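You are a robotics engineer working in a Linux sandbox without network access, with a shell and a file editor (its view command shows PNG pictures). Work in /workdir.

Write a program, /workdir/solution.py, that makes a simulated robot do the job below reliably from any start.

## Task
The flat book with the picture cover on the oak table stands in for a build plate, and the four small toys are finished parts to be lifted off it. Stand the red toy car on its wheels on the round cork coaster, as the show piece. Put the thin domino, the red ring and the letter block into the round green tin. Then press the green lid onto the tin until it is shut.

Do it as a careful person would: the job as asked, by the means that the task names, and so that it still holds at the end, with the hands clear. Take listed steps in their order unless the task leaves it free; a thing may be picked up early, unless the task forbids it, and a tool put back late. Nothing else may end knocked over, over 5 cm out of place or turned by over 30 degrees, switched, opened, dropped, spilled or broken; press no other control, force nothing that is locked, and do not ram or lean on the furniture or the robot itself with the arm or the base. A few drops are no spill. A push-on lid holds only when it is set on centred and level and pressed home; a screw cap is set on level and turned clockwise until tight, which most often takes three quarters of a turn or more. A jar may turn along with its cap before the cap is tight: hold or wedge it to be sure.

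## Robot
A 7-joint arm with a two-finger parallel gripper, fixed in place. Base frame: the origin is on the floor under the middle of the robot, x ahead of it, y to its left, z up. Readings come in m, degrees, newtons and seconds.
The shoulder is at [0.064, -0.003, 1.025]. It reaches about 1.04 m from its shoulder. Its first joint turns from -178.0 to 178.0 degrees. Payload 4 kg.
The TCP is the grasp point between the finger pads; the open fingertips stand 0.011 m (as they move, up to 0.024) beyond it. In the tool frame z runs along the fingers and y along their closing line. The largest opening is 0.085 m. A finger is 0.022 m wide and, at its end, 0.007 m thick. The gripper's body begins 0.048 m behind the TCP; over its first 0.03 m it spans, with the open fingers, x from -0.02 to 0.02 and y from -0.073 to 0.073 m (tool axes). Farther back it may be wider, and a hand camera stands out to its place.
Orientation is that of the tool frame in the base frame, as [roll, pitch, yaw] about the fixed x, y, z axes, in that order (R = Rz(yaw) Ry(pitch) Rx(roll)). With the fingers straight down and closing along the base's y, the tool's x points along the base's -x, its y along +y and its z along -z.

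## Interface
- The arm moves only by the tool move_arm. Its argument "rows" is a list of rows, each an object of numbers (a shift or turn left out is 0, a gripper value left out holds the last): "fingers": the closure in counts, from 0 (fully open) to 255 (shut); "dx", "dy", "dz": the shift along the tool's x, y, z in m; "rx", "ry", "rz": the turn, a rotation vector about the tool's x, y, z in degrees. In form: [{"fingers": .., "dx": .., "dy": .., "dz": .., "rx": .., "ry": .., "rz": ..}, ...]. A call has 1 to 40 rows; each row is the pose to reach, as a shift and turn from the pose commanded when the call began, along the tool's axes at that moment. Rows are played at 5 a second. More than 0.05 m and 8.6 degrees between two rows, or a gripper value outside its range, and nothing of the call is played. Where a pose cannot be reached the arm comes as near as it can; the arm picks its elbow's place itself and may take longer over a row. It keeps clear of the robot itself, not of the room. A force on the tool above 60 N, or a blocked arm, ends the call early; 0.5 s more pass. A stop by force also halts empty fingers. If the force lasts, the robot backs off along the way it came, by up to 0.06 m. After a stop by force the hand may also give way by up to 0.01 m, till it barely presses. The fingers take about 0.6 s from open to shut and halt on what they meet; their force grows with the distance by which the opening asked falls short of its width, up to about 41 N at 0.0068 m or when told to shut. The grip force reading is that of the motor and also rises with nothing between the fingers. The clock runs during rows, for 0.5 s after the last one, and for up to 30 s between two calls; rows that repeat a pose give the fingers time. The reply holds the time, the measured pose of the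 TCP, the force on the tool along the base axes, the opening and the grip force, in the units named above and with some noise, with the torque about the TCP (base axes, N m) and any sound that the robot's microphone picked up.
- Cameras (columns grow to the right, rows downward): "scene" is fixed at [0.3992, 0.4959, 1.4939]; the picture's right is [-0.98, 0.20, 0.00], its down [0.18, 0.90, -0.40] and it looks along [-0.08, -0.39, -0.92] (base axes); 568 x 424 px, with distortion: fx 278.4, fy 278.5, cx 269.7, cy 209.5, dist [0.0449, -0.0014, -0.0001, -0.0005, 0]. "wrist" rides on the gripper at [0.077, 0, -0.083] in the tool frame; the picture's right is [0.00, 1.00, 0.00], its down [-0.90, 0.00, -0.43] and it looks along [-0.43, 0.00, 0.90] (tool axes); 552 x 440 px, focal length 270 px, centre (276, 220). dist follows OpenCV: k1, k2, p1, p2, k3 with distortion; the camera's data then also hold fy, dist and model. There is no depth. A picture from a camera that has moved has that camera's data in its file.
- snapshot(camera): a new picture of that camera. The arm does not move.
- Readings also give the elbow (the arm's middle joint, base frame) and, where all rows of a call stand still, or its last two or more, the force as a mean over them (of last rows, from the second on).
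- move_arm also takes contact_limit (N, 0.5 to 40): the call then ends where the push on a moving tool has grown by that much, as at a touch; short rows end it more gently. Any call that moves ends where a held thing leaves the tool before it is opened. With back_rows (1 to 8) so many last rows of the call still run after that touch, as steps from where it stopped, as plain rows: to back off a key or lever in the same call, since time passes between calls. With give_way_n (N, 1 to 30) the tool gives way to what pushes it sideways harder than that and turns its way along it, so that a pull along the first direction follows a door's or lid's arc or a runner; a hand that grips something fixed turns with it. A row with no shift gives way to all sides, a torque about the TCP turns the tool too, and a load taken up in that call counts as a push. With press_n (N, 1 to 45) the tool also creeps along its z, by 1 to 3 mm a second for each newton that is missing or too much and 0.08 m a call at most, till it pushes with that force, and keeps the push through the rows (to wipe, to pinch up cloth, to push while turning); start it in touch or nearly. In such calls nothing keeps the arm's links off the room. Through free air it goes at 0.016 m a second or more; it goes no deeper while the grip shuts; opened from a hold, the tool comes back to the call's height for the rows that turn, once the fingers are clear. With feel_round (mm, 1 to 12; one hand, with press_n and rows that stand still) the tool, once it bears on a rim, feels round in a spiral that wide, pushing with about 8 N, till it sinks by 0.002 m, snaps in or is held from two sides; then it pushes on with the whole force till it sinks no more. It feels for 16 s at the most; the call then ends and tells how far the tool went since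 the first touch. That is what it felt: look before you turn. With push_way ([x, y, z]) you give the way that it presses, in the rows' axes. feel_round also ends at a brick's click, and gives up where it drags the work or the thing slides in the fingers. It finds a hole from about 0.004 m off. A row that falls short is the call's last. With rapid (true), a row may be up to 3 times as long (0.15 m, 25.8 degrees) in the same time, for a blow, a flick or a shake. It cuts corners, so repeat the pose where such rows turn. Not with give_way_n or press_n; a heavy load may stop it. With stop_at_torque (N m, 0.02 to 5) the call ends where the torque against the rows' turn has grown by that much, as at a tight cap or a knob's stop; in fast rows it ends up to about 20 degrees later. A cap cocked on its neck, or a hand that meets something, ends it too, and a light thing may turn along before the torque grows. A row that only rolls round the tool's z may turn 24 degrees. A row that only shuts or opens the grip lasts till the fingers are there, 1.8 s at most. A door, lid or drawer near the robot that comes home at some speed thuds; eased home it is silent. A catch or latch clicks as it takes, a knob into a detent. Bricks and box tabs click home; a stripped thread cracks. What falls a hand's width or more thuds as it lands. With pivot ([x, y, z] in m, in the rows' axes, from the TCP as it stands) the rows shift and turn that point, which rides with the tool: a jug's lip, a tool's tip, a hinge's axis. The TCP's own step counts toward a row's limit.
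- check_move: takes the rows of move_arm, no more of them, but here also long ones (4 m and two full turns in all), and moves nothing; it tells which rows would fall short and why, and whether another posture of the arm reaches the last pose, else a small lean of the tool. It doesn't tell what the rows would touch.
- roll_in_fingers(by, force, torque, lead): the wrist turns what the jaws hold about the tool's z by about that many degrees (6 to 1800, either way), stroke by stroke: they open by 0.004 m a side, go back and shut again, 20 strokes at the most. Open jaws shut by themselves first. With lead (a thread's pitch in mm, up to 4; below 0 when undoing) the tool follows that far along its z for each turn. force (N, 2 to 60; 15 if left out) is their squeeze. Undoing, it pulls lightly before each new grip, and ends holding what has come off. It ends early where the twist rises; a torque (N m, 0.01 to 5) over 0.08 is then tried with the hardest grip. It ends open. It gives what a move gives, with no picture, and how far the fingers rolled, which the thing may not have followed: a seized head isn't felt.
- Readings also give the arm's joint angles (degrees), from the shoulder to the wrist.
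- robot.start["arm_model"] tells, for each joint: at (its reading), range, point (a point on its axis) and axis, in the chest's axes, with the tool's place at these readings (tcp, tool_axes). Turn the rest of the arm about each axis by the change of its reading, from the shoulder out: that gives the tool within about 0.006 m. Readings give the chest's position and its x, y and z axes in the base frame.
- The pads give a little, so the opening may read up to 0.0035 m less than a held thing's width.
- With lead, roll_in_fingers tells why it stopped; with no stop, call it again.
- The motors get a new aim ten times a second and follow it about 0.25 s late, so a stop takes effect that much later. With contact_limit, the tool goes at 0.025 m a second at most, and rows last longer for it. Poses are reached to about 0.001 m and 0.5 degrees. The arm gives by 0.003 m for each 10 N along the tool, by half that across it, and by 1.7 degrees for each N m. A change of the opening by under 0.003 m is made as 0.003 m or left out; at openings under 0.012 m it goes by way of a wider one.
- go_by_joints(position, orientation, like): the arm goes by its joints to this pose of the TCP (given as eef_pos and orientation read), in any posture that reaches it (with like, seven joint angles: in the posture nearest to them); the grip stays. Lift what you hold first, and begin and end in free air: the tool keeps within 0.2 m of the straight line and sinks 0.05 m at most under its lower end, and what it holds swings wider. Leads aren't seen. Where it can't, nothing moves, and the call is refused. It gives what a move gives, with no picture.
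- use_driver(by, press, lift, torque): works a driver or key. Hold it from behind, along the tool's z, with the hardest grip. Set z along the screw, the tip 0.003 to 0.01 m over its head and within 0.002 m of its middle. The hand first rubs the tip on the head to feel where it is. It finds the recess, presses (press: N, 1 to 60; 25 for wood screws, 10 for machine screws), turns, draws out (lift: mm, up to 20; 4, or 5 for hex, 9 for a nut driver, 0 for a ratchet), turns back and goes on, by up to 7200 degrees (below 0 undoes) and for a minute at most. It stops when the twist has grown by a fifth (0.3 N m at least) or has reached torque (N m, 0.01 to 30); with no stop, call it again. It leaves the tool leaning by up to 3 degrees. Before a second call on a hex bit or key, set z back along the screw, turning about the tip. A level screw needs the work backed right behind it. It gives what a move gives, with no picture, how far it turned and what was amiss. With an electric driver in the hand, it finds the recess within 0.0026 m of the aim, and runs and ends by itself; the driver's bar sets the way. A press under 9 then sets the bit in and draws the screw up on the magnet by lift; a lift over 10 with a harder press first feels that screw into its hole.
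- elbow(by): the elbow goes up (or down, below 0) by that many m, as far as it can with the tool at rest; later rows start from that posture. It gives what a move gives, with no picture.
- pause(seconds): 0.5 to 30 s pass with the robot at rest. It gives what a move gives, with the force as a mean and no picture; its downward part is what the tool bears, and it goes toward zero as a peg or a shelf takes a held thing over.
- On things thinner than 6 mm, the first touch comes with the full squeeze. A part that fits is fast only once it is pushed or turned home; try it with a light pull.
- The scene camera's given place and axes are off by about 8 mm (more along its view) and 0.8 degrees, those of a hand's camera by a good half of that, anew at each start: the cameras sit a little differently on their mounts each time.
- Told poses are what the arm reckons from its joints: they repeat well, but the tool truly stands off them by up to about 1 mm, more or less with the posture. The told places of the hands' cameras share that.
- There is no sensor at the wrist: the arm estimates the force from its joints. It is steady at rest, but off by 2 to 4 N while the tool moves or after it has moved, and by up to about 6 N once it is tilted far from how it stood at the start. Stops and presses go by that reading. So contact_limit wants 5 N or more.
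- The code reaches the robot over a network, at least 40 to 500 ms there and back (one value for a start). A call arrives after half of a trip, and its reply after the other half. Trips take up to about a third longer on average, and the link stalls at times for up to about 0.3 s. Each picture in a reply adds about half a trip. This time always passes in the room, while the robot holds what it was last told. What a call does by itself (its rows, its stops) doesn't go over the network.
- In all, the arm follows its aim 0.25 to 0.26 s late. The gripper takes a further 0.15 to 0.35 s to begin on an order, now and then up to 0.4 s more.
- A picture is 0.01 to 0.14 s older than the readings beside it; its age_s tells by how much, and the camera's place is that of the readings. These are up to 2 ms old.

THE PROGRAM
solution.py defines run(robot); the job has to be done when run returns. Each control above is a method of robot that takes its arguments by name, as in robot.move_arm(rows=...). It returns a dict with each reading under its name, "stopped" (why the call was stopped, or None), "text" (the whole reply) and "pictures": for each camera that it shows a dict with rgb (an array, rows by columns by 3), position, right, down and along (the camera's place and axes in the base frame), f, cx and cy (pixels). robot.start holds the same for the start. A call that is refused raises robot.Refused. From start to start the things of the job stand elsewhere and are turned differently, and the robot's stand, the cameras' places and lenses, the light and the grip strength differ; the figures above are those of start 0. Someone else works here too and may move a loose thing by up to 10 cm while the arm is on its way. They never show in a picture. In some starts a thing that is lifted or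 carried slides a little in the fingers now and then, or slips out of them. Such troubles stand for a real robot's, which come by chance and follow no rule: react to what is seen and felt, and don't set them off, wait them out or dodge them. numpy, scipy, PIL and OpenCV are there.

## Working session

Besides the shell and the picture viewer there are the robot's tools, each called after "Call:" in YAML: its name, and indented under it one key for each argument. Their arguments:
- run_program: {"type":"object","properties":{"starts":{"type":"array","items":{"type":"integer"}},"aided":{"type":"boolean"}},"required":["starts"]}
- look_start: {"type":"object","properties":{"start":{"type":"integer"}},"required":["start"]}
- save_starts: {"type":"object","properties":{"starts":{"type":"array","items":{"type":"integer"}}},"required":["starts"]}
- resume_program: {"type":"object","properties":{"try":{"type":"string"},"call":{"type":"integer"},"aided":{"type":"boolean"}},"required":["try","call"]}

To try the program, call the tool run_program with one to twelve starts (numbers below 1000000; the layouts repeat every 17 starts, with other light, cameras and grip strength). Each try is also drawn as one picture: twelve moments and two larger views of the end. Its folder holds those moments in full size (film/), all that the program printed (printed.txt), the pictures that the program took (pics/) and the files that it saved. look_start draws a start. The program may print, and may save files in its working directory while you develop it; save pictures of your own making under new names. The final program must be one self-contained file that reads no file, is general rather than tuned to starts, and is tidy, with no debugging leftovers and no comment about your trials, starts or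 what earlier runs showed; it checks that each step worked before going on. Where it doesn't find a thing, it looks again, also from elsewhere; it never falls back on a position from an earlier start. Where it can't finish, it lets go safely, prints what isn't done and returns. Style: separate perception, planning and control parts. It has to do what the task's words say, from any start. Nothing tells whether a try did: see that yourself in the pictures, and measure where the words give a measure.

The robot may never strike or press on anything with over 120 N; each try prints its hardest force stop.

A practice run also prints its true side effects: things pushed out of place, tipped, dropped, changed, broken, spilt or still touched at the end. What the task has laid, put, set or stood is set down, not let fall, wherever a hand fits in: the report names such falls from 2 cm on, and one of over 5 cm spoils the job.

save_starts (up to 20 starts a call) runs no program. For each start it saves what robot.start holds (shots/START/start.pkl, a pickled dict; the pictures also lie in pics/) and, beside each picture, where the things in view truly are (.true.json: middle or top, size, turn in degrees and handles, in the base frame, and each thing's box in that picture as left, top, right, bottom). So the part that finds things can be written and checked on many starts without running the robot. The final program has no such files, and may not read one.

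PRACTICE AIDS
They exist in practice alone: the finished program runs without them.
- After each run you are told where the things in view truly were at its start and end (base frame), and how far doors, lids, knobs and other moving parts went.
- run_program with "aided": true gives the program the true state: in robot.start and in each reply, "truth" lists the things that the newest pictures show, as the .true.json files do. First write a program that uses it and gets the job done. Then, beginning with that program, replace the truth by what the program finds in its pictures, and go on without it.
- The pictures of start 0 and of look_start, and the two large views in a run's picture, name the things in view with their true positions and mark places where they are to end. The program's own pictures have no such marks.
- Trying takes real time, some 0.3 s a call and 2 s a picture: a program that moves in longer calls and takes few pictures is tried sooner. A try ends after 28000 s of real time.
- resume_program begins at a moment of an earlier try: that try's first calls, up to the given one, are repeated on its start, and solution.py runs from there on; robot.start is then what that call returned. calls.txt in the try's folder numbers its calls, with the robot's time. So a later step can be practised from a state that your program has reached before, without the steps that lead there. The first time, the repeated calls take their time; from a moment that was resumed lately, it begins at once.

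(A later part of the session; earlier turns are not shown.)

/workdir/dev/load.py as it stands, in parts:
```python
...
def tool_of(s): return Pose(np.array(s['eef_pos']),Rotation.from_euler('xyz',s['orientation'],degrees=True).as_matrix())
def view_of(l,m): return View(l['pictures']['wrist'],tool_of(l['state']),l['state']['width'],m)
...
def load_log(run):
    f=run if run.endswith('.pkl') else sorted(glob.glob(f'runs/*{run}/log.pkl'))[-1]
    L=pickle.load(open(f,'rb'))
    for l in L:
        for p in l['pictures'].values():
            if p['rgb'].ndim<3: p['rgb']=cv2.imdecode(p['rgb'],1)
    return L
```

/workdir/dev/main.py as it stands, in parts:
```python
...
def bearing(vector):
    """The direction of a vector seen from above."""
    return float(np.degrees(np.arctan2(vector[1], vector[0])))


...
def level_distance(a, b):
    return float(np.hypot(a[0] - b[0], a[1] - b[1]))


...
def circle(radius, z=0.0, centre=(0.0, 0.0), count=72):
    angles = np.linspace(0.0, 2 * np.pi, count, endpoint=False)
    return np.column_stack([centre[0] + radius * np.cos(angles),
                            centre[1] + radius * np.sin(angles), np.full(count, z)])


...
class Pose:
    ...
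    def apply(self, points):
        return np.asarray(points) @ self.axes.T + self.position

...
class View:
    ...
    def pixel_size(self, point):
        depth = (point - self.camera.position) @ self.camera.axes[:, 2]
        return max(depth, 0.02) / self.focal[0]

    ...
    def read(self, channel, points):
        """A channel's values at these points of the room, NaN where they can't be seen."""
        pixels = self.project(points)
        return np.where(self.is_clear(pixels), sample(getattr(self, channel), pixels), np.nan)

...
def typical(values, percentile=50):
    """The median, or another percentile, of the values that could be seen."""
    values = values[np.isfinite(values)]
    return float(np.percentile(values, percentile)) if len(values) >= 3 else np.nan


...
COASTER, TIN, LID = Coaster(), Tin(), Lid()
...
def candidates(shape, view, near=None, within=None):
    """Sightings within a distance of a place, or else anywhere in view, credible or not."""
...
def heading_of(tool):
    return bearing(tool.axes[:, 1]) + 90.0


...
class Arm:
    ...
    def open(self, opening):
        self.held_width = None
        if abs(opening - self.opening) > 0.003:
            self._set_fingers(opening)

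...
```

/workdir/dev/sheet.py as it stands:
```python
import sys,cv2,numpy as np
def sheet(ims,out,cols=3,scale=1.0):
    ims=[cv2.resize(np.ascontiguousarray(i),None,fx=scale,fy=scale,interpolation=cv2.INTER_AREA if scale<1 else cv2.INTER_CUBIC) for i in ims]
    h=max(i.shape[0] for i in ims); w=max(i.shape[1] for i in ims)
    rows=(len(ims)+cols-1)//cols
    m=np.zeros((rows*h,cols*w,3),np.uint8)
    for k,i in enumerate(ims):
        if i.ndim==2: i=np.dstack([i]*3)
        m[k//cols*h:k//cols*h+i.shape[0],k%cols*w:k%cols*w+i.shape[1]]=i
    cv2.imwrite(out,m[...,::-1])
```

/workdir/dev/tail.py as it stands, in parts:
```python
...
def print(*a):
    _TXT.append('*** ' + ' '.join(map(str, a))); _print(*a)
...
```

```bash
cd /workdir; cat src/e_job.py; cat dev/tail.py dev/build.sh
```

```text
# ======================================================================================
# The job
# ======================================================================================

TOYS = (DOMINO, RING, BLOCK)
HOVER = 0.05        # the height over a grasp or a set-down from which the hand takes a last look
NEARBY = 0.13       # how far from its last place a thing is sought first
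SLIDE = 0.014       # how much lower than it was gripped a thing may come to hang
TOUCH, BUMP = 5, 8  # the forces that end a creeping and a careful move
TRIES = 6


@dataclass(frozen=True, eq=False)
class Load:
    shape: Shape
    grip: Pose      # the thing's pose in the tool's frame
    origin: Pose    # the tool's pose when it took the thing


class Job:
    def __init__(self, robot):
        self.planner = Planner(robot.start)
        self.arm = Arm(robot, self.planner)
        self.mount_error = np.zeros(6)
        self.places = {}            # where each thing that is not in the hand was last seen
        self.failed_headings = {shape: [] for shape in HOLDS}
        self.load = None
        self.is_calibrated = False

    # ---- Moving and looking

    def travel(self, goal, tolerance=ROUGHLY):
        """Go to a pose over the things on the table."""
        hang, girth, pace = HAND_HANG, HAND_GIRTH, BRISK
        if self.load:
            body = (self.arm.tool @ self.load.grip).apply(self.load.shape.envelope)
            hang = max(hang, self.arm.tool.position[2] - body[:, 2].min())
            girth, pace = max(girth, self.load.shape.radius + 0.02), STEADY
        *corners, end = route(self.arm.tool, goal, self.places, hang, girth)
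        for corner in corners:
            self.arm.move(corner, pace)
        self.arm.move(end, pace, tolerance)

    def look(self):
        return View(self.arm.picture(), self.arm.tool, self.arm.opening, self.mount_error)

    def look_past_load(self):
        view = self.look()
        if self.load:
            for sag in (0.0, SLIDE):
                held = (self.arm.tool @ self.load.grip).raised(-sag)
                view.hide(held.apply(self.load.shape.envelope))
        return view

    def spot(self, shape, views, near=None, within=NEARBY):
        """Find a thing in these views and note its place; returns the pose or None."""
        pose = find(shape, views, near, within)
        if pose is not None:
            self.places[shape] = pose
        return pose

    def locate(self, shape):
        """Look for a thing from one viewpoint after another; returns its pose and the view."""
        for viewpoint in self.planner.search_views(shape, self.places.get(shape)):
            self.travel(viewpoint)
            view = self.look_past_load()
            if shape is COASTER and CAR in self.places:
                view.hide(self.places[CAR].apply(CAR.envelope))
            pose = self.spot(shape, [view])
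            if pose is not None:
                return pose, view
        raise Setback(f"the {shape.name} is nowhere to be seen")

    def place_of(self, shape):
        return self.places.get(shape) or self.locate(shape)[0]

    def approach(self, shape, hand_for):
        """Go to hand_for(the thing's pose), and follow the thing until it is seen to stay."""
        pose = self.place_of(shape)
        for _ in range(TRIES):
            self.travel(hand_for(pose))
            seen = self.spot(shape, [self.look_past_load()], pose.position)
            if seen is not None and is_same_place(shape, seen, pose):
                return seen
            pose = seen or self.locate(shape)[0]
        raise Setback(f"the {shape.name} can't be made out from close by")

    def has_moved(self, shape, pose, by):
        """Whether one more look shows the thing farther than that from this pose."""
        seen = self.spot(shape, [self.look_past_load()], pose.position)
        return seen is not None and level_distance(seen.position, pose.position) > by

    # ---- Taking and setting down

    def choose_grasp(self, shape, pose, least_lean):
        others = {other: place for other, place in self.places.items() if other is not shape}
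        return self.planner.grasp(shape, pose, others, least_lean, heading_of(self.arm.tool),
                                  self.failed_headings[shape])

    def measure(self, shape, least_lean):
        """Look at a thing from afar and from over its grasp; returns the pose that fits both."""
        for _ in range(TRIES):
            from_afar, far_view = self.locate(shape)
            self.travel(self.choose_grasp(shape, from_afar, least_lean).tool.raised(HOVER))
            close_view = self.look()
            pose = self.spot(shape, [close_view], from_afar.position)
            if pose is not None and is_same_place(shape, pose, from_afar):
                self.places[shape] = fit(shape, pose, [far_view, close_view], shape.freedom).pose
                return self.places[shape]
            if pose is None:
                self.failed_headings[shape].append(heading_of(self.arm.tool))
        raise Setback(f"the {shape.name} can't be made out from close by")

    def pick(self, shape, least_lean=0):
        """Take a thing and lift it a little."""
        self.arm.open(FULL_OPENING)
        pose = self.measure(shape, least_lean)
        grasp = self.choose_grasp(shape, pose, least_lean)
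        self.arm.open(grasp.opening)
        self.travel(grasp.tool.raised(HOVER), EXACTLY)
        self.straddle(shape, grasp)
        if self.has_moved(shape, pose, by=0.012):
            raise Setback(f"the {shape.name} has moved")
        if not self.arm.grip(HOLDS[shape].width):
            self.failed_headings[shape].append(heading_of(grasp.tool))
            self.arm.open(grasp.opening)
            raise Setback(f"the fingers did not catch the {shape.name}")
        del self.places[shape]
        grip = grasp.tool.inverse() @ pose
        self.load = Load(shape, grip, self.arm.tool)
        self.arm.move(self.arm.tool.raised(0.03), 2 * CAREFUL)

    def straddle(self, shape, grasp):
        """Lower the open fingers round a thing. For a thin one they feel for what it lies on."""
        hold = HOLDS[shape]
        blocked = self.arm.feel_toward(grasp.tool.raised(0.005), CAREFUL, BUMP)
        depth = 0.012 if shape is DOMINO else 0.0
        if not blocked and self.arm.feel_toward(grasp.tool.raised(-depth), CREEPING, TOUCH):
            forward_swing = fingertip_reach(hold.width) - fingertip_reach(grasp.opening)
            rise = self.arm.tool.position[2] + forward_swing + 0.001 - grasp.tool.position[2]
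            blocked = rise > 0.006
            if not blocked:
                self.arm.move(grasp.tool.raised(rise), CAREFUL, EXACTLY)
        if blocked:
            self.failed_headings[shape].append(heading_of(grasp.tool))
            raise Setback(f"something is in the way of the fingers at the {shape.name}")

    def regard_load(self):
        """See how the held thing truly sits between the fingers."""
        shape, tool, view = self.load.shape, self.arm.tool, self.look()
        sighting = fit(shape, tool @ self.load.grip, [view], shape.freedom, doubt=0.01)
        if sighting.support >= shape.least_support:
            self.load = Load(shape, tool.inverse() @ sighting.pose, self.load.origin)

    def lower(self, goal):
        """Lower the load until it rests; returns how far over the goal the tool then is."""
        self.arm.move(Pose(at_height(goal.position, self.arm.tool.position[2]), goal.axes),
                      CAREFUL, EXACTLY)
        if not (self.arm.feel_toward(goal.raised(SLIDE), CAREFUL, BUMP)
                or self.arm.feel_toward(goal.raised(-0.008), CREEPING, TOUCH)):
            raise Setback(f"the {self.load.shape.name} came to rest on nothing")
        return self.arm.tool.position[2] - goal.position[2]

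    def release(self, rise):
        """Let go of the load where it rests and draw the hand straight up."""
        shape = self.load.shape
        self.places[shape] = self.arm.tool @ self.load.grip
        self.load = None
        self.arm.open(HOLDS[shape].width + (0.012 if shape in TOYS else 0.025))
        self.arm.move(self.arm.tool.raised(rise), STEADY)

    def recover(self):
        """After a setback, put back what is still held and bring the empty hand up."""
        if self.load and self.arm.held_width:
            self.arm.move(self.arm.tool.raised(0.02), CAREFUL)
            self.travel(self.load.origin.raised(0.03))
            self.lower(self.load.origin)
            self.release(0.03)
        if self.load:
            fallen = (self.arm.tool @ self.load.grip).position
            self.places[self.load.shape] = Pose.level(at_height(fallen, TABLE_TOP + 0.015))
            self.load = None
        clear = TABLE_TOP + TIN.height + LID.height + HAND_HANG
        self.arm.move(self.arm.tool.raised(max(0.01, clear - self.arm.tool.position[2])), STEADY)

    # ---- The steps, and the checks of their results

    def survey(self):
        """Look over the table, learn how the camera sits on the hand, and find the things."""
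        overviews, views = self.planner.overviews(), []
        self.arm.unfold(overviews[0])
        for viewpoint in overviews:
            self.travel(viewpoint)
            views.append(self.look())
        for shape in (TIN, LID, COASTER, CAR):
            self.spot(shape, views)
        car = self.place_of(CAR)
        for viewpoint in self.planner.calibration_views(car.position):
            self.travel(viewpoint)
            views.append(self.look())
        self.mount_error, matches = estimate_mount_error(views)
        self.is_calibrated = matches >= 80
        for toy in TOYS:
            self.spot(toy, views[len(overviews):], car.position, 0.22)

    def stand_car(self):
        def on_coaster(coaster):
            return self.planner.set_down_pose(coaster.position + COASTER.height * UP, self.load.grip)

        def short_of_coaster(coaster):
            back = -0.09 * level_vector(self.planner.azimuth(coaster.position))
            return on_coaster(coaster).shifted(back).raised(HOVER)

        self.pick(CAR, self.planner.lean_to_reach(self.place_of(COASTER).position))
        self.regard_load()
        for _ in range(TRIES):
            coaster = self.approach(COASTER, short_of_coaster)
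            self.travel(on_coaster(coaster).raised(0.025))
            if not self.has_moved(COASTER, coaster, by=0.006):
                break
        if self.lower(on_coaster(coaster)) > SLIDE + 0.004:
            raise Setback("something is in the way over the coaster")
        self.release(0.06)

    def car_is_standing(self):
        self.arm.open(FULL_OPENING)
        car, view = self.locate(CAR)
        view.hide(car.apply(CAR.envelope))
        return stands_on_coaster(car, self.spot(COASTER, [view]) or self.locate(COASTER)[0])

    def stow(self, toy):
        def in_slot(tin):
            return self.planner.slot_pose(toy, tin, self.load.grip)

        over_rim = TIN.height + 0.02
        self.place_of(TIN)
        self.pick(toy)
        tin = self.approach(TIN, lambda tin: in_slot(tin).raised(over_rim))
        if self.lower(in_slot(tin)) > 0.03:
            raise Setback("something is in the way in the tin")
        self.release(over_rim)

    def is_stowed(self, toy):
        self.arm.open(FULL_OPENING)
        pose, view = self.locate(toy)
        return lies_in_tin(pose, self.spot(TIN, [view]) or self.locate(TIN)[0])

    def shut_tin(self):
        def on_tin():
            return self.planner.set_down_pose(tin.position + LID.seat * UP, self.load.grip)

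        self.arm.open(FULL_OPENING)
        tin = self.approach(TIN, lambda tin: self.planner.viewpoint(tin.position + TIN.height * UP, 0.2))
        self.pick(LID)
        self.travel(on_tin().raised(0.035))
        self.regard_load()
        if self.lower(on_tin()) > 0.006:
            raise Setback("the lid does not slip over the rim")
        for force in (15, 28, 42):
            if not self.arm.heard_snap:
                self.arm.press_down(force)
        self.arm.press_down(4)
        self.release(0.06)

    def tin_is_shut(self):
        self.arm.open(FULL_OPENING)
        return self.arm.heard_snap and sits_on_tin(self.locate(LID)[0], self.places[TIN])

    def accomplish(self, act, is_done):
        """Act until the check finds the step done; returns whether it came to that."""
        for _ in range(TRIES):
            self.survive(act)
            if self.survive(is_done):
                return True
        return False

    def survive(self, action):
        """Returns the action's result, or None after recovering from a setback."""
        for recovery in (None, *[self.recover] * 3):
            try:
                return recovery() if recovery else action()
            except Setback as setback:
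                print(f"Setback: {setback}.")
        return None

    def withdraw(self):
        self.survive(self.recover)
        self.survive(partial(self.travel, self.planner.overviews()[1]))


def run(robot):
    job = Job(robot)
    steps = [("surveying the table", job.survey, lambda: job.is_calibrated),
             ("standing the car on the coaster", job.stand_car, job.car_is_standing),
             *[(f"putting the {toy.name} into the tin", partial(job.stow, toy),
                partial(job.is_stowed, toy)) for toy in TOYS],
             ("shutting the tin", job.shut_tin, job.tin_is_shut)]
    for index, (_, act, is_done) in enumerate(steps):
        if not job.accomplish(act, is_done):
            print("Not done: " + "; ".join(name for name, _, _ in steps[index:]) + ".")
            break
    else:
        if job.survive(job.car_is_standing) or job.accomplish(job.stand_car, job.car_is_standing):
            print("Done: the car stands on the coaster, and the toys are in the shut tin.")
        else:
            print("Not done: the car no longer stands on the coaster.")
    job.withdraw()


# ---- development logging ----
import pickle, time, sys as _sys, traceback
_LOG, _TXT = [], []
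class _Spy:
    def __init__(s, robot):
        s.r = robot; s.start = robot.start; s.Refused = robot.Refused; s.last = robot.start
    def _tag(s):
        f = _sys._getframe(2); names = []
        while f:
            if isinstance(f.f_locals.get('self'), Job) and f.f_code.co_name not in ('survive', 'accomplish', 'look', 'look_past_load'):
                sh = f.f_locals.get('shape') or f.f_locals.get('toy')
                names.append(f.f_code.co_name + (':' + sh.name.split()[-1] if isinstance(sh, Shape) else ''))
            f = f.f_back
        return '>'.join(names[::-1])
    def __getattr__(s, name):
        def call(**kw):
            tag = s._tag()
            r = getattr(s.r, name)(**kw)
            if name == 'snapshot':
                _LOG.append(dict(pictures={c: dict(p, rgb=cv2.imencode('.png', np.asarray(p['rgb']))[1]) for c, p in r['pictures'].items()}, truth=r.get('truth', []), state={k: v for k, v in s.last.items() if k not in ('pictures', 'truth')}, tag=tag, mount=_JOB[0].mount_error.copy()))
                _TXT.append(f'PIC {len(_LOG) - 1} {tag}')
            else:
                s.last = r
                ex = [l for l in r['text'].split('\n') if l.split(':')[0] not in ('clock', 'eef_pos', 'orientation', 'force', 'wrist_torque', 'width', 'finger_force', 'joint angles', 'elbow', 'chest position', 'chest axes', "joints allow a turn about the tool's z of")]
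                t = Pose.of_tool(r)
                _TXT.append(f"{r['clock']:6.1f} {tag} n{len(kw.get('rows', []))} {' '.join(f'{k}={v}' for k, v in kw.items() if k in ('contact_limit', 'press_n', 'feel_round'))} p={r['eef_pos']} h={heading_of(t):.1f} t={t.tilt:.1f} F={r['force']} w={r['width']} {ex or ''}")
            return r
        return call
def _fmt(p): return 'None' if p is None else f'{p.position.round(4).tolist()} yaw {p.yaw:.1f} tilt {p.tilt:.1f}'
_NAMES = {CAR: 'toy car', RING: 'red ring', DOMINO: 'domino', BLOCK: 'letter block', COASTER: 'coaster', TIN: 'games tin', LID: 'lid'}
def _truth(shape):
    for t in _LOG[-1]['truth']:
        if t['name'] == _NAMES.get(shape) and 'size' in t and not (shape is LID and t['size'][0] < 0.19):
            return np.array(t['centre']) - UP * {CAR: 0.036}.get(shape, shape.height / 2), t['yaw'], t['tilt']
def _err(shape, p):
    t = _truth(shape)
    if t is None: return ''
    if p is None: return f' TRUE {t[0].round(3).tolist()} {t[1]} {t[2]}'
    return f' err {((p.position - t[0]) * 1000).round(1).tolist()} tyaw {t[1]} ttilt {t[2]}'
_find, _fit, _init, _run, _print, _JOB = find, fit, Job.__init__, run, print, []
def find(shape, views, near=None, within=None):
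    t = time.time(); p = _find(shape, views, near, within)
    _LOG[-1].setdefault('finds', []).append((shape.name, near, within, p and (p.position, p.axes)))
    _TXT.append(f'   find {shape.name} {_fmt(p)}{_err(shape, p)} ({time.time() - t:.1f}s)')
    return p
def fit(shape, guess, views, *a, **k):
    s = _fit(shape, guess, views, *a, **k)
    if isinstance(_sys._getframe(1).f_locals.get('self'), Job):
        _TXT.append(f'   fit{len(views)} {shape.name} {_fmt(s.pose)} sup {s.support:.2f} seen {s.seen:.2f} guess {_fmt(guess)}{_err(shape, s.pose)}')
    return s
def _new_init(self, robot):
    _JOB[:] = [self]; _init(self, robot)
Job.__init__ = _new_init
def print(*a):
    _TXT.append('*** ' + ' '.join(map(str, a))); _print(*a)
def run(robot):
    try:
        _run(_Spy(robot))
    except Exception:
        _TXT.append(traceback.format_exc()); raise
    finally:
        pickle.dump(_LOG, open('log.pkl', 'wb')); open('log.txt', 'w').write('\n'.join(_TXT) + '\n')
#!/bin/bash
cd /workdir
cat src/[a-e]_*.py > dev/main.py
if [ "$1" = final ]; then cp dev/main.py solution.py; else cat dev/main.py dev/tail.py $1 > solution.py; fi
python -c "import solution" && wc -l solution.py
```

```bash
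cd /workdir; ls runs | tail -30; cat dev/summ.py dev/pics.py dev/load.py dev/bench.py; ls shots | head -50 | tr '\n' ' '
```

```text
002_start0
003_start0
004_start0
005_start1
005_start2
005_start3
005_start4
005_start5
005_start6
005_start7
005_start8
006_start0
007_start1
007_start10
007_start13
007_start16
007_start25
007_start7
import sys,glob,re
# usage: summ.py prefix ; short account of each run's log
for f in sorted(glob.glob(f'runs/{sys.argv[1]}*/log.txt')):
    L=open(f).read().split('\n'); pic='';out=[]
    for l in L:
        if l.startswith('PIC'): pic=l[4:]; continue
        if l.startswith('***') and 'Done:' not in l: out.append(f'  [{pic.split()[0]}] {l}')
        elif 'find' in l[:8] and ' None' in l and not re.search(r'(stand_car>has_moved|survey)',pic): out.append(f'  miss {pic} {l[8:60]}')
        elif 'heard' in l: out.append('  '+l.split()[1]+' '+re.sub('.*heard','heard',l))
        elif 'stopped' in l and 'as much as was asked' not in l or 'Error' in l or 'short' in l: out.append('  '+l[:330])
        m=re.search(r'err \[(.*?)\]',l)
        if m and 'survey' not in pic:
            e=[float(x) for x in m.group(1).split(',')]
            if (e[0]**2+e[1]**2)**.5>(2.2 if 'fit' in l[:8] else 5) or abs(e[2])>(4 if 'fit' in l[:8] else 9): out.append(f'  off {pic} {l[3:22]} {e}')
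    print(f.split('/')[1],'pics',pic.split()[0]); print('\n'.join(out))
from load import *
# usage: pics.py run:i,j,k ... ; draws the poses that were found
ims=[]; cols=3
for a in sys.argv[1:]:
    if a.isdigit(): cols=int(a); continue
    run,idx=a.split(':'); L=load_log(run)
    for i in map(int,idx.split(',')):
        l=L[i]; v=view_of(l,l['mount']); im=v.rgb.copy()
        for n,near,w,p in l.get('finds',[]):
            if p: draw(v,[s for s in NAMES.values() if s.name==n][0],Pose(*p),im)
        cv2.putText(im,f"{run[-10:]}:{i} {l['tag'][-34:]}",(5,16),0,0.5,(255,255,0),1); ims.append(im)
sheet(ims,'dev/v.png',cols)
import pickle,sys,glob,time,types,os
sys.path.insert(0,'dev')
import numpy as np
np.set_printoptions(suppress=True,linewidth=200,precision=4)
src=''.join(open(f).read() for f in sorted(glob.glob('src/[a-e]_*.py')))
open('dev/main.py','w').write(src)
from main import *
from sheet import sheet
NAMES={'toy car':CAR,'red ring':RING,'domino':DOMINO,'letter block':BLOCK,'coaster':COASTER,'games tin':TIN,'lid':LID}
def tool_of(s): return Pose(np.array(s['eef_pos']),Rotation.from_euler('xyz',s['orientation'],degrees=True).as_matrix())
def view_of(l,m): return View(l['pictures']['wrist'],tool_of(l['state']),l['state']['width'],m)
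def truth_of(l):
    T={}
    for t in l.get('truth',[]):
        if t['name'] in NAMES and 'size' in t and not(t['name']=='lid' and t['size'][0]<0.19):
            sh=NAMES[t['name']]; top=t['foot_top_z'][1]
            z=t['centre'][2]-{'toy car':0.036,'red ring':0.011}.get(t['name'],sh.height/2)
            T[sh]=(Pose.level([t['centre'][0],t['centre'][1],z],t['yaw']),t['tilt'])
    return T
def draw(v,shape,pose,im=None,col=(0,255,255)):
    im=v.rgb.copy() if im is None else im
    pts,_=silhouette(shape,pose,v)
    for p in v.project(pose.apply(pts)).round().astype(int):
        if 0<=p[0]<im.shape[1] and 0<=p[1]<im.shape[0]: im[p[1],p[0]]=col
    return im
def load_log(run):
    f=run if run.endswith('.pkl') else sorted(glob.glob(f'runs/*{run}/log.pkl'))[-1]
    L=pickle.load(open(f,'rb'))
    for l in L:
        for p in l['pictures'].values():
            if p['rgb'].ndim<3: p['rgb']=cv2.imdecode(p['rgb'],1)
    return L
from load import *
from multiprocessing import Pool
import main
# usage: bench.py shapes [logs...]; runs the search over whole pictures and compares with the truth
M=pickle.load(open('dev/mounts.pkl','rb'))
sel=sys.argv[1].split(','); LOGS=sys.argv[2:] or sorted(M)
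def work(f):
    L=load_log(f); out=[]; last={}
    for i,l in enumerate(L):
        if 'wrist' not in l['pictures']: continue
        m=M[f] if f in M else L[-1]['mount']; T=truth_of(l); last.update(T)
        for n,sh in NAMES.items():
            if not any(s in n for s in sel): continue
            v=view_of(l,m); tool=tool_of(l['state'])
            for o,(p,_) in T.items():
                held=o in HOLDS and l['state']['finger_force']>10 and abs(l['state']['width']-HOLDS[o].width)<0.004 and np.linalg.norm(p.position-tool.position)<0.07
                if held and o is sh: v=None; break
                if held or (o is CAR and sh is COASTER): v.hide(p.apply(o.envelope))
            if v is None: continue
            near,within=v.field()
            if sh is DOMINO and within>0.35: continue
            C=[s for s in main.candidates(sh,v,near,within)]
            p=last[sh][0] if sh in last else None
            per={CAR:180,DOMINO:180,BLOCK:90}.get(sh,1)
            rec=[(s.support,s.seen,bool(sh.has_its_look(v,s.pose)),is_credible(sh,s,v),p is not None and level_distance(s.pose.position,p.position)<(0.025 if sh not in(TIN,LID) else 0.012),None if p is None else np.r_[(s.pose.position-p.position)*1000,wrapped(s.pose.yaw-p.yaw,per)],(s.pose.position,s.pose.axes)) for s in C]
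            vis=sh in T and outline_edges(sh,p,v,2)[3]>sh.least_seen+0.15 and level_distance(p.position,near)<within and not(sh is TIN and LID in T and T[LID][0].position[2]>0.8)
            out.append((n,f,i,l['tag'],vis,rec))
    return out
if __name__=='__main__':
    R=sum(Pool(2).map(work,LOGS),[]); pickle.dump(R,open('dev/res.pkl','wb'))
    for n in NAMES:
        r=[x for x in R if x[0]==n]
        if not r: continue
        TP,FP,FN=[],[],[]
        for _,f,i,tag,vis,rec in r:
            cr=[c for c in rec if c[3]]; best=max(cr,key=lambda c:c[0]*c[1]**0.3,default=None)
            key=f.replace('runs/','').replace('/log.pkl','')+':'+str(i)
            if best and best[4]: TP.append((best,key))
            elif best: FP.append(f'{key}({best[0]:.2f},{best[1]:.2f})')
            elif vis:
                t=[c for c in rec if c[4]]; t=max(t,key=lambda c:c[0]) if t else None
                FN.append(key+(f"({t[0]:.2f}{'' if t[2] else 'L'})" if t else ''))
        e=np.array([b[5] for b,_ in TP]); xy=np.hypot(e[:,0],e[:,1])
        print(f'== {n}: TP {len(TP)} FP {len(FP)} FN {len(FN)} | xy med/p95 {np.median(xy):.1f}/{np.percentile(xy,95):.1f} z p5/50/95 {np.percentile(e[:,2],[5,50,95]).round(1)} yaw p95 {np.percentile(abs(e[:,3]),95):.1f} support p2/10 {np.percentile([b[0] for b,_ in TP],[2,10]).round(2)}')
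        print('  FP',' '.join(FP[:14])); print('  FN',' '.join(FN[:22]))
        print('  big',' '.join(f'{k}({b[5].round(0).astype(int).tolist()})' for b,k in TP if np.hypot(*b[5][:2])>6 or abs(b[5][2])>10)[:400])
0 1 10 11 12 13 14 15 16 2 3 4 5 6 7 8 9 
```

```bash
cd /workdir; cut -c1-220 runs/007_start13/log.txt | head -70
```

```text
   6.8 survey n0  p=[0.5164, -0.1664, 1.0998] h=-19.9 t=28.8 F=[0.2, 1.4, -0.1] w=0.0853 
PIC 0 survey
   9.5 survey>travel n9  p=[0.5293, 0.1273, 1.0999] h=15.0 t=29.3 F=[-0.1, 0.3, 0.2] w=0.0853 
PIC 1 survey
  12.2 survey>travel n9  p=[0.372, 0.373, 1.1003] h=49.9 t=28.9 F=[-0.2, 0.1, -0.5] w=0.0853 
PIC 2 survey
   find tin [0.4581, 0.0239, 0.76] yaw 1.4 tilt 0.0 err [5.1, 5.9, 0.5] tyaw 2.0 ttilt 0 (0.5s)
   find lid [0.6721, 0.0623, 0.7494] yaw 4.1 tilt 0.8 (0.7s)
   find coaster None TRUE [0.455, 0.659, 0.76] 29.0 0 (0.4s)
   find toy car [0.3796, 0.2266, 0.7686] yaw 90.8 tilt 0.0 err [-0.4, 1.6, -6.4] tyaw 90.0 ttilt 0 (1.2s)
  18.8 survey:car>travel n14  p=[0.3558, 0.248, 0.931] h=-39.6 t=25.0 F=[1.0, 1.7, -0.7] w=0.0853 
PIC 3 survey:car
  22.5 survey:car>travel n14  p=[0.4139, 0.2466, 0.9292] h=30.3 t=0.2 F=[-0.1, -0.3, -0.5] w=0.0853 
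PIC 4 survey:car
  26.8 survey:car>travel n17  p=[0.3986, 0.1555, 0.9173] h=105.2 t=40.1 F=[0.2, -1.6, -1.4] w=0.0853 
PIC 5 survey:car
   find domino [0.3807, 0.3342, 0.7758] yaw 90.3 tilt 0.0 err [0.7, -0.8, 0.8] tyaw 90.0 ttilt 0 (1.8s)
   find red ring [0.4759, 0.31, 0.7722] yaw 2.8 tilt 0.0 err [0.9, -0.0, -2.8] tyaw 90.0 ttilt 0 (0.3s)
   find letter block [0.4762, 0.1902, 0.7733] yaw 0.1 tilt 0.0 err [1.2, 0.2, -1.7] tyaw 90.0 ttilt 0 (0.7s)
  35.9 stand_car>place_of:coaster>locate:coaster>travel n22  p=[0.3622, -0.1738, 0.9697] h=-30.0 t=25.1 F=[0.7, 1.0, 0.2] w=0.0853 
PIC 6 stand_car>place_of:coaster>locate:coaster
   find coaster None TRUE [0.455, 0.659, 0.76] 29.0 0 (0.2s)
  38.8 stand_car>place_of:coaster>locate:coaster>travel n8  p=[0.6047, -0.3128, 0.9685] h=-29.9 t=25.0 F=[0.3, 2.2, 0.0] w=0.0853 
PIC 7 stand_car>place_of:coaster>locate:coaster
   find coaster [0.6501, -0.4325, 0.76] yaw 8.1 tilt 0.0 err [195.1, -1091.5, -0.0] tyaw 29.0 ttilt 0 (0.3s)
  43.9 stand_car>pick:car>measure:car>locate:car>travel n16  p=[0.3515, 0.2082, 0.9332] h=35.2 t=25.1 F=[0.4, -0.1, -0.5] w=0.0853 
PIC 8 stand_car>pick:car>measure:car>locate:car
   find toy car [0.3809, 0.2251, 0.7709] yaw 90.0 tilt 0.0 err [0.9, 0.1, -4.1] tyaw 90.0 ttilt 0 (0.3s)
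  46.9 stand_car>pick:car>measure:car>travel n9  p=[0.3812, 0.2193, 0.8759] h=90.3 t=24.9 F=[-0.4, -1.1, -0.2] w=0.0853 
  48.0 stand_car>pick:car>measure:car>travel n2  p=[0.3811, 0.2195, 0.8688] h=89.8 t=24.9 F=[0.0, -0.3, 0.5] w=0.0853 
PIC 9 stand_car>pick:car>measure:car
   find toy car [0.3806, 0.2247, 0.774] yaw 89.9 tilt 0.0 err [0.6, -0.3, -1.0] tyaw 90.0 ttilt 0 (0.2s)
   fit2 toy car [0.3807, 0.2247, 0.7741] yaw 90.0 tilt 0.0 sup 0.84 seen 0.98 guess [0.3806, 0.2247, 0.774] yaw 89.9 tilt 0.0 err [0.7, -0.3, -0.9] tyaw 90.0 ttilt 0
  50.0 stand_car>pick:car n2  p=[0.3811, 0.2195, 0.869] h=89.8 t=24.9 F=[0.0, -0.3, 0.5] w=0.07 ['mean force: [-0.05, -0.3, 0.46]']
  51.0 stand_car>pick:car>travel n2  p=[0.3807, 0.2187, 0.8723] h=90.2 t=24.9 F=[-0.7, -0.8, -1.1] w=0.07 
  53.9 stand_car>pick:car>straddle:car n11 contact_limit=8 p=[0.3809, 0.2193, 0.8265] h=89.7 t=24.9 F=[-0.5, -0.7, 1.1] w=0.07 
  55.7 stand_car>pick:car>straddle:car n6 contact_limit=5 p=[0.3805, 0.2195, 0.8225] h=90.2 t=25.4 F=[-0.4, -0.9, 0.4] w=0.07 
PIC 10 stand_car>pick:car>has_moved:car
   find toy car [0.3803, 0.2254, 0.7737] yaw 90.1 tilt 0.0 err [0.3, 0.4, -1.3] tyaw 90.0 ttilt 0 (0.3s)
  58.2 stand_car>pick:car n2  p=[0.3804, 0.2195, 0.8227] h=90.3 t=25.4 F=[-0.5, -0.9, 0.3] w=0.036 ['mean force: [-0.57, -0.9, 0.38]']
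  59.9 stand_car>pick:car n5  p=[0.3804, 0.2192, 0.8527] h=90.3 t=25.4 F=[0.0, 0.0, -1.9] w=0.036 
PIC 11 stand_car>regard_load
   fit1 toy car [0.38, 0.2232, 0.8104] yaw 89.6 tilt 0.4 sup 0.74 seen 0.38 guess [0.3804, 0.2252, 0.8046] yaw 90.3 tilt 0.4 err [0.0, -0.8, 5.4] tyaw 90.0 ttilt 0
  61.7 stand_car>approach:coaster>travel n4  p=[0.3806, 0.2192, 0.9059] h=90.3 t=25.5 F=[-0.3, -1.2, -2.8] w=0.036 
  66.9 stand_car>approach:coaster>travel n23  p=[0.5263, -0.2341, 0.9065] h=-5.8 t=25.2 F=[1.3, 1.8, -1.8] w=0.036 
  68.6 stand_car>approach:coaster>travel n8  p=[0.5593, -0.3288, 0.9053] h=-25.9 t=25.1 F=[-0.1, 1.5, -1.1] w=0.036 ['out of reach, approached as far as the arm can: row 5 (row 5: joint 1 at its end (1 is at the shoulder
  69.6 stand_car>approach:coaster>travel n4  p=[0.5603, -0.3297, 0.9058] h=-26.4 t=25.0 F=[0.5, 1.2, -1.8] w=0.036 ['out of reach, approached as far as the arm can: row 1 (row 1: joint 1 at its end (1 is at the shoulder)
  70.5 stand_car>approach:coaster>travel n4  p=[0.5623, -0.3306, 0.9069] h=-26.4 t=25.0 F=[0.1, 0.4, -2.2] w=0.036 ['out of reach, approached as far as the arm can: row 1 (row 1: joint 1 at its end (1 is at the shoulder)
*** Setback: the arm can't reach there.
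  72.4 recover n6  p=[0.5619, -0.3313, 0.9264] h=-26.4 t=25.0 F=[0.7, 1.2, -2.1] w=0.036 
  77.6 recover>travel n23  p=[0.4153, 0.1183, 0.9097] h=68.5 t=25.4 F=[0.1, -1.3, -0.3] w=0.036 
  79.5 recover>travel n6  p=[0.3801, 0.22, 0.9058] h=90.0 t=25.6 F=[-0.3, -1.9, -0.9] w=0.036 
  81.0 recover>travel n4  p=[0.3806, 0.2181, 0.8527] h=90.6 t=25.3 F=[1.2, -0.5, -1.1] w=0.036 
  82.0 recover>lower n2  p=[0.3801, 0.2199, 0.8526] h=90.2 t=25.3 F=[0.1, -0.4, -2.0] w=0.036 
  83.7 recover>lower n5 contact_limit=8 p=[0.3812, 0.22, 0.8368] h=90.1 t=25.2 F=[-0.9, -1.3, -0.9] w=0.036 
  86.4 recover>lower n23 contact_limit=5 p=[0.3806, 0.2195, 0.8312] h=90.2 t=25.2 F=[-0.8, -0.6, -0.2] w=0.036 ["stopped in row 10: the force on the tool changed by as much as was asked; the commanded pose now lies on th
  87.8 recover>release:car n2  p=[0.3806, 0.2195, 0.8312] h=90.2 t=25.2 F=[-0.8, -0.8, -0.8] w=0.0612 ['mean force: [-0.76, -0.76, -0.68]']
  89.1 recover>release:car n3  p=[0.3806, 0.2195, 0.8612] h=90.2 t=25.2 F=[0.4, -1.0, 0.7] w=0.0612 
  90.4 recover n3  p=[0.3809, 0.2186, 0.9043] h=90.2 t=25.2 F=[0.1, -0.3, -0.7] w=0.0612 
  91.8 car_is_standing n2  p=[0.3809, 0.2185, 0.9041] h=90.2 t=25.2 F=[0.0, -0.3, -0.7] w=0.0853 ['mean force: [0.04, -0.31, -0.73]']
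  94.3 car_is_standing>locate:car>travel n9  p=[0.3536, 0.2055, 0.9532] h=35.2 t=25.0 F=[0.2, 0.9, -0.6] w=0.0853 
PIC 12 car_is_standing>locate:car
   find toy car [0.3811, 0.2244, 0.7693] yaw 90.3 tilt 0.0 err [1.1, -0.6, -5.7] tyaw 90.0 ttilt 0 (0.5s)
   find coaster None TRUE [0.455, 0.659, 0.76] 29.0 0 (0.1s)
  99.5 car_is_standing>locate:coaster>travel n18  p=[0.5864, -0.3272, 0.8961] h=-26.4 t=25.2 F=[1.3, 0.6, -0.1] w=0.0853 ['out of reach, approached as far as the arm can: row 15 (row 15: joint 1 at its end (1 is at the s
 100.4 car_is_standing>locate:coaster>travel n4  p=[0.5882, -0.3292, 0.8959] h=-26.4 t=25.1 F=[1.1, 0.6, 0.3] w=0.0853 ['out of reach, approached as far as the arm can: row 1 (row 1: joint 1 at its end (1 is at the shoul
 101.3 car_is_standing>locate:coaster>travel n4  p=[0.5889, -0.3298, 0.8957] h=-26.4 t=25.1 F=[0.5, 0.6, 0.7] w=0.0853 ['out of reach, approached as far as the arm can: row 1 (row 1: joint 1 at its end (1 is at the shoul
*** Setback: the arm can't reach there.
 102.5 recover n2  p=[0.5889, -0.3297, 0.906] h=-26.4 t=25.2 F=[1.6, 0.8, 0.2] w=0.0853 
 106.3 stand_car>pick:car>measure:car>locate:car>travel n16  p=[0.356, 0.2073, 0.9345] h=34.9 t=24.9 F=[0.0, -0.4, 0.3] w=0.0853 
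```

```bash
cd /workdir; cat > dev/joints.py <<'E'
from load import *
for run in sys.argv[1:]:
    L=load_log(run); print(run)
    for i,l in enumerate(L):
        s=l['state']; t=tool_of(s)
        print(f"{i:3d} az {bearing(t.position-[0.064,0,0]):6.1f} r {level_distance(t.position,[0.064,0,0]):.2f} z {t.position[2]:.2f} h {heading_of(t):6.1f} t {t.tilt:4.1f}", np.round(s['joint angles']).astype(int).tolist(), np.round(s['elbow'],2).tolist(), l['tag'][-36:])
E
python dev/joints.py 007_start13 | head -16; python dev/joints.py 007_start7 | head -40; python - <<'E'
import pickle
s=pickle.load(open('/workdir/shots/0/start.pkl','rb'))
print(s['arm_model'])
print(s['text'][-600:])
E
```

```text
007_start13
  0 az  -20.2 r 0.48 z 1.10 h  -19.9 t 28.8 [-12, 4, 8, 100, -1, 48, 1] [0.09, -0.01, 1.44] survey
  1 az   15.3 r 0.48 z 1.10 h   15.0 t 29.3 [7, 4, -9, 100, 2, 47, -1] [0.09, -0.0, 1.44] survey
  2 az   50.5 r 0.48 z 1.10 h   49.9 t 28.9 [26, 6, -27, 98, 5, 48, -4] [0.1, 0.01, 1.44] survey
  3 az   40.4 r 0.38 z 0.93 h  -39.6 t 25.0 [60, 20, 1, 111, 30, 56, -117] [0.14, 0.12, 1.42] survey:car
  4 az   35.2 r 0.43 z 0.93 h   30.3 t  0.2 [21, 25, -19, 99, 9, 58, -13] [0.23, 0.06, 1.41] survey:car
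  5 az   24.9 r 0.37 z 0.92 h  105.2 t 40.1 [-45, 44, -61, 112, -4, 48, 98] [0.26, -0.21, 1.33] survey:car
  6 az  -30.2 r 0.35 z 0.97 h  -30.0 t 25.1 [-168, 4, -136, 131, 3, 26, 1] [0.03, 0.01, 1.44] _car>place_of:coaster>locate:coaster
  7 az  -30.0 r 0.62 z 0.97 h  -29.9 t 25.0 [-175, -48, -108, 84, -63, 62, 44] [0.37, 0.04, 1.3] _car>place_of:coaster>locate:coaster
  8 az   35.9 r 0.35 z 0.93 h   35.2 t 25.1 [-83, -53, -65, 134, -73, 75, 83] [0.01, 0.34, 1.27] _car>pick:car>measure:car>locate:car
  9 az   34.7 r 0.39 z 0.87 h   89.8 t 24.9 [-117, -48, -100, 123, -73, 81, 142] [0.19, 0.29, 1.3] stand_car>pick:car>measure:car
 10 az   34.7 r 0.39 z 0.82 h   90.2 t 25.4 [-121, -53, -106, 126, -80, 80, 150] [0.22, 0.3, 1.27] stand_car>pick:car>has_moved:car
 11 az   34.7 r 0.38 z 0.85 h   90.3 t 25.4 [-119, -50, -102, 124, -75, 81, 146] [0.2, 0.29, 1.29] stand_car>regard_load
 12 az   35.4 r 0.36 z 0.95 h   35.2 t 25.0 [-88, -60, -56, 132, -71, 89, 85] [0.04, 0.37, 1.23] car_is_standing>locate:car
 13 az   35.4 r 0.36 z 0.93 h   34.9 t 24.9 [-89, -62, -59, 133, -74, 88, 86] [0.05, 0.37, 1.22] _car>pick:car>measure:car>locate:car
 14 az   34.6 r 0.38 z 0.87 h   89.7 t 25.1 [-115, -56, -91, 123, -76, 92, 146] [0.2, 0.32, 1.25] stand_car>pick:car>measure:car
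007_start7
  0 az  -20.1 r 0.48 z 1.10 h  -20.1 t 28.8 [-16, 4, 4, 99, -1, 48, 1] [0.09, -0.01, 1.44] survey
  1 az   15.2 r 0.48 z 1.10 h   14.9 t 29.0 [3, 4, -13, 100, 3, 47, -2] [0.09, -0.0, 1.44] survey
  2 az   50.4 r 0.48 z 1.10 h   50.2 t 29.2 [22, 5, -30, 99, 4, 47, -3] [0.1, 0.01, 1.44] survey
  3 az   39.4 r 0.38 z 0.93 h  -40.7 t 25.0 [54, 20, -6, 111, 32, 58, -120] [0.15, 0.11, 1.42] survey:car
  4 az   34.3 r 0.42 z 0.93 h   29.3 t  0.1 [16, 25, -25, 99, 12, 58, -16] [0.23, 0.04, 1.41] survey:car
  5 az   23.8 r 0.37 z 0.92 h  104.5 t 40.0 [-49, 48, -68, 112, 5, 48, 90] [0.26, -0.24, 1.31] survey:car
  6 az   34.8 r 0.35 z 0.93 h   34.4 t 25.1 [-6, 3, -41, 135, 8, 18, -7] [0.08, -0.01, 1.44] _car>pick:car>measure:car>locate:car
  7 az   34.7 r 0.38 z 0.87 h   90.2 t 25.0 [-25, 35, -56, 123, 13, 26, 55] [0.27, -0.11, 1.37] stand_car>pick:car>measure:car
  8 az   34.7 r 0.38 z 0.82 h   90.1 t 24.9 [-18, 40, -48, 126, 18, 16, 54] [0.31, -0.09, 1.35] stand_car>pick:car>has_moved:car
  9 az   34.8 r 0.39 z 0.85 h   90.1 t 24.9 [-22, 37, -53, 124, 15, 22, 54] [0.29, -0.1, 1.36] stand_car>regard_load
 10 az   62.2 r 0.47 z 0.88 h   61.7 t 24.7 [59, 23, -4, 122, 9, 11, -9] [0.15, 0.14, 1.41] stand_car>approach:coaster
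 11 az   62.3 r 0.56 z 0.85 h   62.2 t 25.0 [58, 34, -5, 107, 9, 14, -7] [0.19, 0.2, 1.37] stand_car>has_moved:coaster
 12 az   62.3 r 0.53 z 0.94 h   61.7 t 25.2 [57, 22, -7, 106, 7, 26, -6] [0.15, 0.13, 1.41] car_is_standing>locate:car
 13 az   46.8 r 0.43 z 0.89 h   46.9 t 24.9 [43, 17, -4, 128, 6, 9, -5] [0.16, 0.08, 1.43] :domino>measure:domino>locate:domino
 14 az   46.6 r 0.46 z 0.85 h   90.1 t  0.1 [32, 36, -21, 99, 17, 48, 29] [0.27, 0.13, 1.36] ow:domino>pick:domino>measure:domino
 15 az   37.5 r 0.38 z 0.88 h   36.8 t 25.0 [36, 12, -1, 137, 4, 6, -4] [0.14, 0.05, 1.44] :domino>measure:domino>locate:domino
 16 az   37.3 r 0.41 z 0.84 h   91.6 t  0.2 [20, 32, -24, 109, 19, 43, 37] [0.27, 0.07, 1.38] ow:domino>pick:domino>measure:domino
 17 az   37.3 r 0.41 z 0.80 h   91.2 t  0.2 [22, 37, -21, 111, 22, 36, 34] [0.3, 0.09, 1.36] :domino>pick:domino>has_moved:domino
 18 az  -27.0 r 0.46 z 0.89 h  -26.7 t  0.3 [-21, 31, 8, 95, -5, 54, 5] [0.26, -0.08, 1.39] stow:domino>approach:tin
 19 az  -26.8 r 0.43 z 0.89 h  -26.5 t 25.1 [-24, 17, 4, 128, -9, 10, 9] [0.17, -0.06, 1.43] is_stowed:domino>locate:domino
 20 az  -26.8 r 0.39 z 0.95 h  -26.9 t 25.0 [-19, 4, 9, 129, -2, 22, 2] [0.09, -0.02, 1.44] is_stowed:domino>locate:tin
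 21 az   37.3 r 0.48 z 0.90 h   37.2 t 24.9 [26, 22, -14, 118, 20, 17, -19] [0.2, 0.06, 1.42] g>pick:ring>measure:ring>locate:ring
 22 az   37.1 r 0.52 z 0.85 h   36.8 t  0.1 [26, 41, -18, 87, 14, 54, -12] [0.31, 0.12, 1.34] stow:ring>pick:ring>measure:ring
 23 az   37.1 r 0.52 z 0.80 h   36.8 t  0.1 [27, 46, -16, 89, 16, 47, -13] [0.33, 0.13, 1.32] stow:ring>pick:ring>has_moved:ring
 24 az  -22.8 r 0.40 z 0.89 h  -86.4 t  0.2 [-11, 24, 16, 108, -8, 49, -56] [0.23, -0.04, 1.41] stow:ring>approach:tin
 25 az  -22.6 r 0.37 z 0.89 h  -22.4 t 25.4 [-25, 11, -3, 138, 9, 6, -9] [0.13, -0.04, 1.44] is_stowed:ring>locate:ring
 26 az   24.9 r 0.42 z 0.91 h   24.6 t 24.7 [12, 14, -14, 127, 15, 15, -14] [0.16, 0.02, 1.43] ick:block>measure:block>locate:block
 27 az   25.0 r 0.45 z 0.86 h    0.1 t  0.2 [18, 33, -10, 100, 8, 47, -31] [0.28, 0.07, 1.38] stow:block>pick:block>measure:block
 28 az   24.8 r 0.45 z 0.81 h    0.1 t  0.4 [19, 38, -9, 102, 8, 40, -32] [0.31, 0.08, 1.36] tow:block>pick:block>has_moved:block
 29 az  -32.4 r 0.40 z 0.90 h   33.2 t  0.1 [-42, 24, -12, 108, 6, 50, 59] [0.18, -0.12, 1.41] stow:block>approach:tin
 30 az  -32.3 r 0.37 z 0.90 h  -32.2 t 25.0 [-27, 8, 6, 138, -6, 9, 6] [0.11, -0.03, 1.44] is_stowed:block>locate:block
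 31 az  -26.9 r 0.39 z 0.94 h  -27.0 t 25.1 [-20, 5, 7, 130, -1, 19, 0] [0.09, -0.02, 1.44] shut_tin>approach:tin
 32 az    5.6 r 0.57 z 0.90 h    5.6 t 24.9 [4, 31, -2, 101, 3, 23, -2] [0.28, 0.01, 1.39] _tin>pick:lid>measure:lid>locate:lid
 33 az    5.7 r 0.61 z 0.85 h    5.8 t  0.4 [4, 51, -2, 63, 1, 66, 0] [0.39, 0.02, 1.29] shut_tin>pick:lid>measure:lid
 34 az    5.7 r 0.61 z 0.80 h    5.8 t  0.8 [4, 54, -2, 67, 1, 59, 0] [0.4, 0.02, 1.27] shut_tin>pick:lid>has_moved:lid
 35 az  -27.0 r 0.42 z 0.91 h  -26.3 t  0.1 [-22, 24, 7, 103, -4, 53, 4] [0.22, -0.07, 1.41] shut_tin>regard_load
 36 az  -26.9 r 0.39 z 0.97 h  -26.5 t 24.9 [-20, 2, 7, 127, -2, 26, 2] [0.07, -0.01, 1.45] tin_is_shut>locate:lid
 37 az   62.4 r 0.53 z 0.93 h   62.1 t 24.9 [34, 29, -40, 106, 42, 32, -36] [0.23, 0.11, 1.39] car_is_standing>locate:car
{'at': [54.18, 3.59, -2.61, 88.01, 0.16, 88.39, 123.24], 'range': [[-175.0, 175.0], [-126.0, 126.0], [-175.0, 175.0], [2.0, 145.0], [-175.0, 175.0], [-117.0, 117.0], [-175.0, 175.0]], 'point': [[0.06, 0.0, -0.1284], [0.0644, -0.0031, 0.0], [0.0772, 0.0038, 0.21], [0.0796, 0.018, 0.42], [0.1884, 0.1958, 0.4142], [0.2462, 0.2845, 0.4112], [0.2461, 0.2846, 0.2438]], 'axis': [[0.0, 0.0, 1.0], [-0.8109, 0.5852, 0.0], [-0.0366, -0.0507, -0.998], [-0.8366, 0.5477, 0.0028], [-0.5475, -0.8364, 0.0279], [-0.8367, 0.5477, 0.0], [-0.0001, -0.0002, 1.0]], 'slides': [False, False, False, False, False, False, False], 'tcp': [0.2461, 0.2846, 0.1017], 'tool_axes': [[-1.0, -0.0006, -0.0001], [-0.0006, 1.0, 0.0002], [0.0001, 0.0002, -1.0]]}
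clock: 0.0
eef_pos: [0.2459, 0.2847, 1.1264]
orientation: [180.0, 0.0, -179.9]
force: [0.0, 0.0, 0.0]
wrist_torque: [0.0, 0.0, 0.0]
width: 0.0851
finger_force: 0.0
joint angles: [54.2, 3.6, -2.6, 88.0, 0.2, 88.4, 123.2]
elbow: [0.08, 0.0179, 1.4449]
chest position: [-0.0, 0.0002, 1.0248]
chest axes: [[1.0, 0.0004, 0.0], [-0.0004, 1.0, 0.0], [0.0, 0.0, 1.0]]
```

```bash
cd /workdir; cat > dev/t1.py <<'E'
from load import *
L=load_log('007_start13')
for i in (2,7):
    l=L[i]
    for m in (np.zeros(6),L[-1]['mount']):
        v=view_of(l,m)
        for s in candidates(COASTER,v):
            pose=s.pose
            rings = [pose.apply(circle(r, 0.006, count=round(r * 1800))) for r in np.arange(0.02, 0.046, 0.005)]
            sp = typical(np.concatenate([abs(np.diff(v.read("brightness", r))) for r in rings]))
            cork, wood = np.vstack(rings), pose.apply(circle(0.063))
            print(i,pose.position.round(3),round(s.support,2),round(s.seen,2),'sp %.3f red %.2f/%.2f blue %.2f/%.2f br %.2f/%.2f px %.4f'%(sp,*[typical(v.read(c,p)) for c in ('redness','blueness','brightness') for p in (cork,wood)],v.pixel_size(pose.position)))
p=L[2]['pictures']['wrist']; print({k:v for k,v in p.items() if k!='rgb'}); print(L[-1]['mount'])
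ims=[L[i]['pictures']['wrist']['rgb'] for i in (0,2,7,9)]
sheet(ims,'dev/v.png',2)
E
python dev/t1.py
```

```text
2 [0.453 0.654 0.76 ] 0.92 1.0 sp 0.035 red 0.22/0.18 blue -0.60/-0.43 br 5.30/5.27 px 0.0017
2 [0.23  0.247 0.76 ] 0.44 0.74 sp 0.041 red -0.06/-0.02 blue 0.04/0.01 br 4.00/4.64 px 0.0016
2 [0.477 0.332 0.76 ] 0.34 1.0 sp 0.021 red 0.25/0.16 blue -0.52/-0.38 br 5.25/5.28 px 0.0017
2 [0.456 0.658 0.76 ] 0.89 1.0 sp 0.034 red 0.22/0.18 blue -0.60/-0.43 br 5.30/5.27 px 0.0018
2 [0.65 0.71 0.76] 0.47 0.56 sp 0.037 red -0.35/0.18 blue -0.14/-0.46 br 4.66/5.14 px 0.0018
2 [0.479 0.328 0.76 ] 0.45 0.96 sp 0.021 red 0.25/0.16 blue -0.52/-0.38 br 5.26/5.27 px 0.0017
7 [ 0.65  -0.431  0.76 ] 0.59 1.0 sp 0.033 red 0.21/0.16 blue -0.39/-0.41 br 4.33/5.26 px 0.0012
7 [ 0.675 -0.212  0.76 ] 0.91 0.83 sp 0.026 red 0.05/0.15 blue -0.15/-0.34 br 5.09/5.08 px 0.0012
7 [ 0.865 -0.115  0.76 ] 0.38 0.6 sp 0.006 red 0.00/0.18 blue -0.01/-0.44 br 5.59/5.04 px 0.0012
7 [ 0.65  -0.432  0.76 ] 0.86 1.0 sp 0.036 red 0.41/0.16 blue -0.56/-0.40 br 4.02/5.25 px 0.0012
7 [ 0.672 -0.209  0.76 ] 0.79 0.8 sp 0.024 red 0.06/0.14 blue -0.15/-0.35 br 5.09/5.08 px 0.0012
7 [ 0.669 -0.221  0.76 ] 0.61 0.83 sp 0.033 red 0.05/0.14 blue -0.15/-0.34 br 5.01/5.26 px 0.0012
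{'position': array([0.39  , 0.3935, 1.2095]), 'right': array([ 0.7651, -0.6439,  0.0014]), 'down': array([-0.6426, -0.7638, -0.0602]), 'along': array([ 0.0398,  0.0453, -0.9982]), 'f': 269.6, 'cx': 276.0, 'cy': 220.0, 'age_s': 0.127}
[ 0.0025  0.0037 -0.0092  0.0055 -0.0003  0.0002]
```

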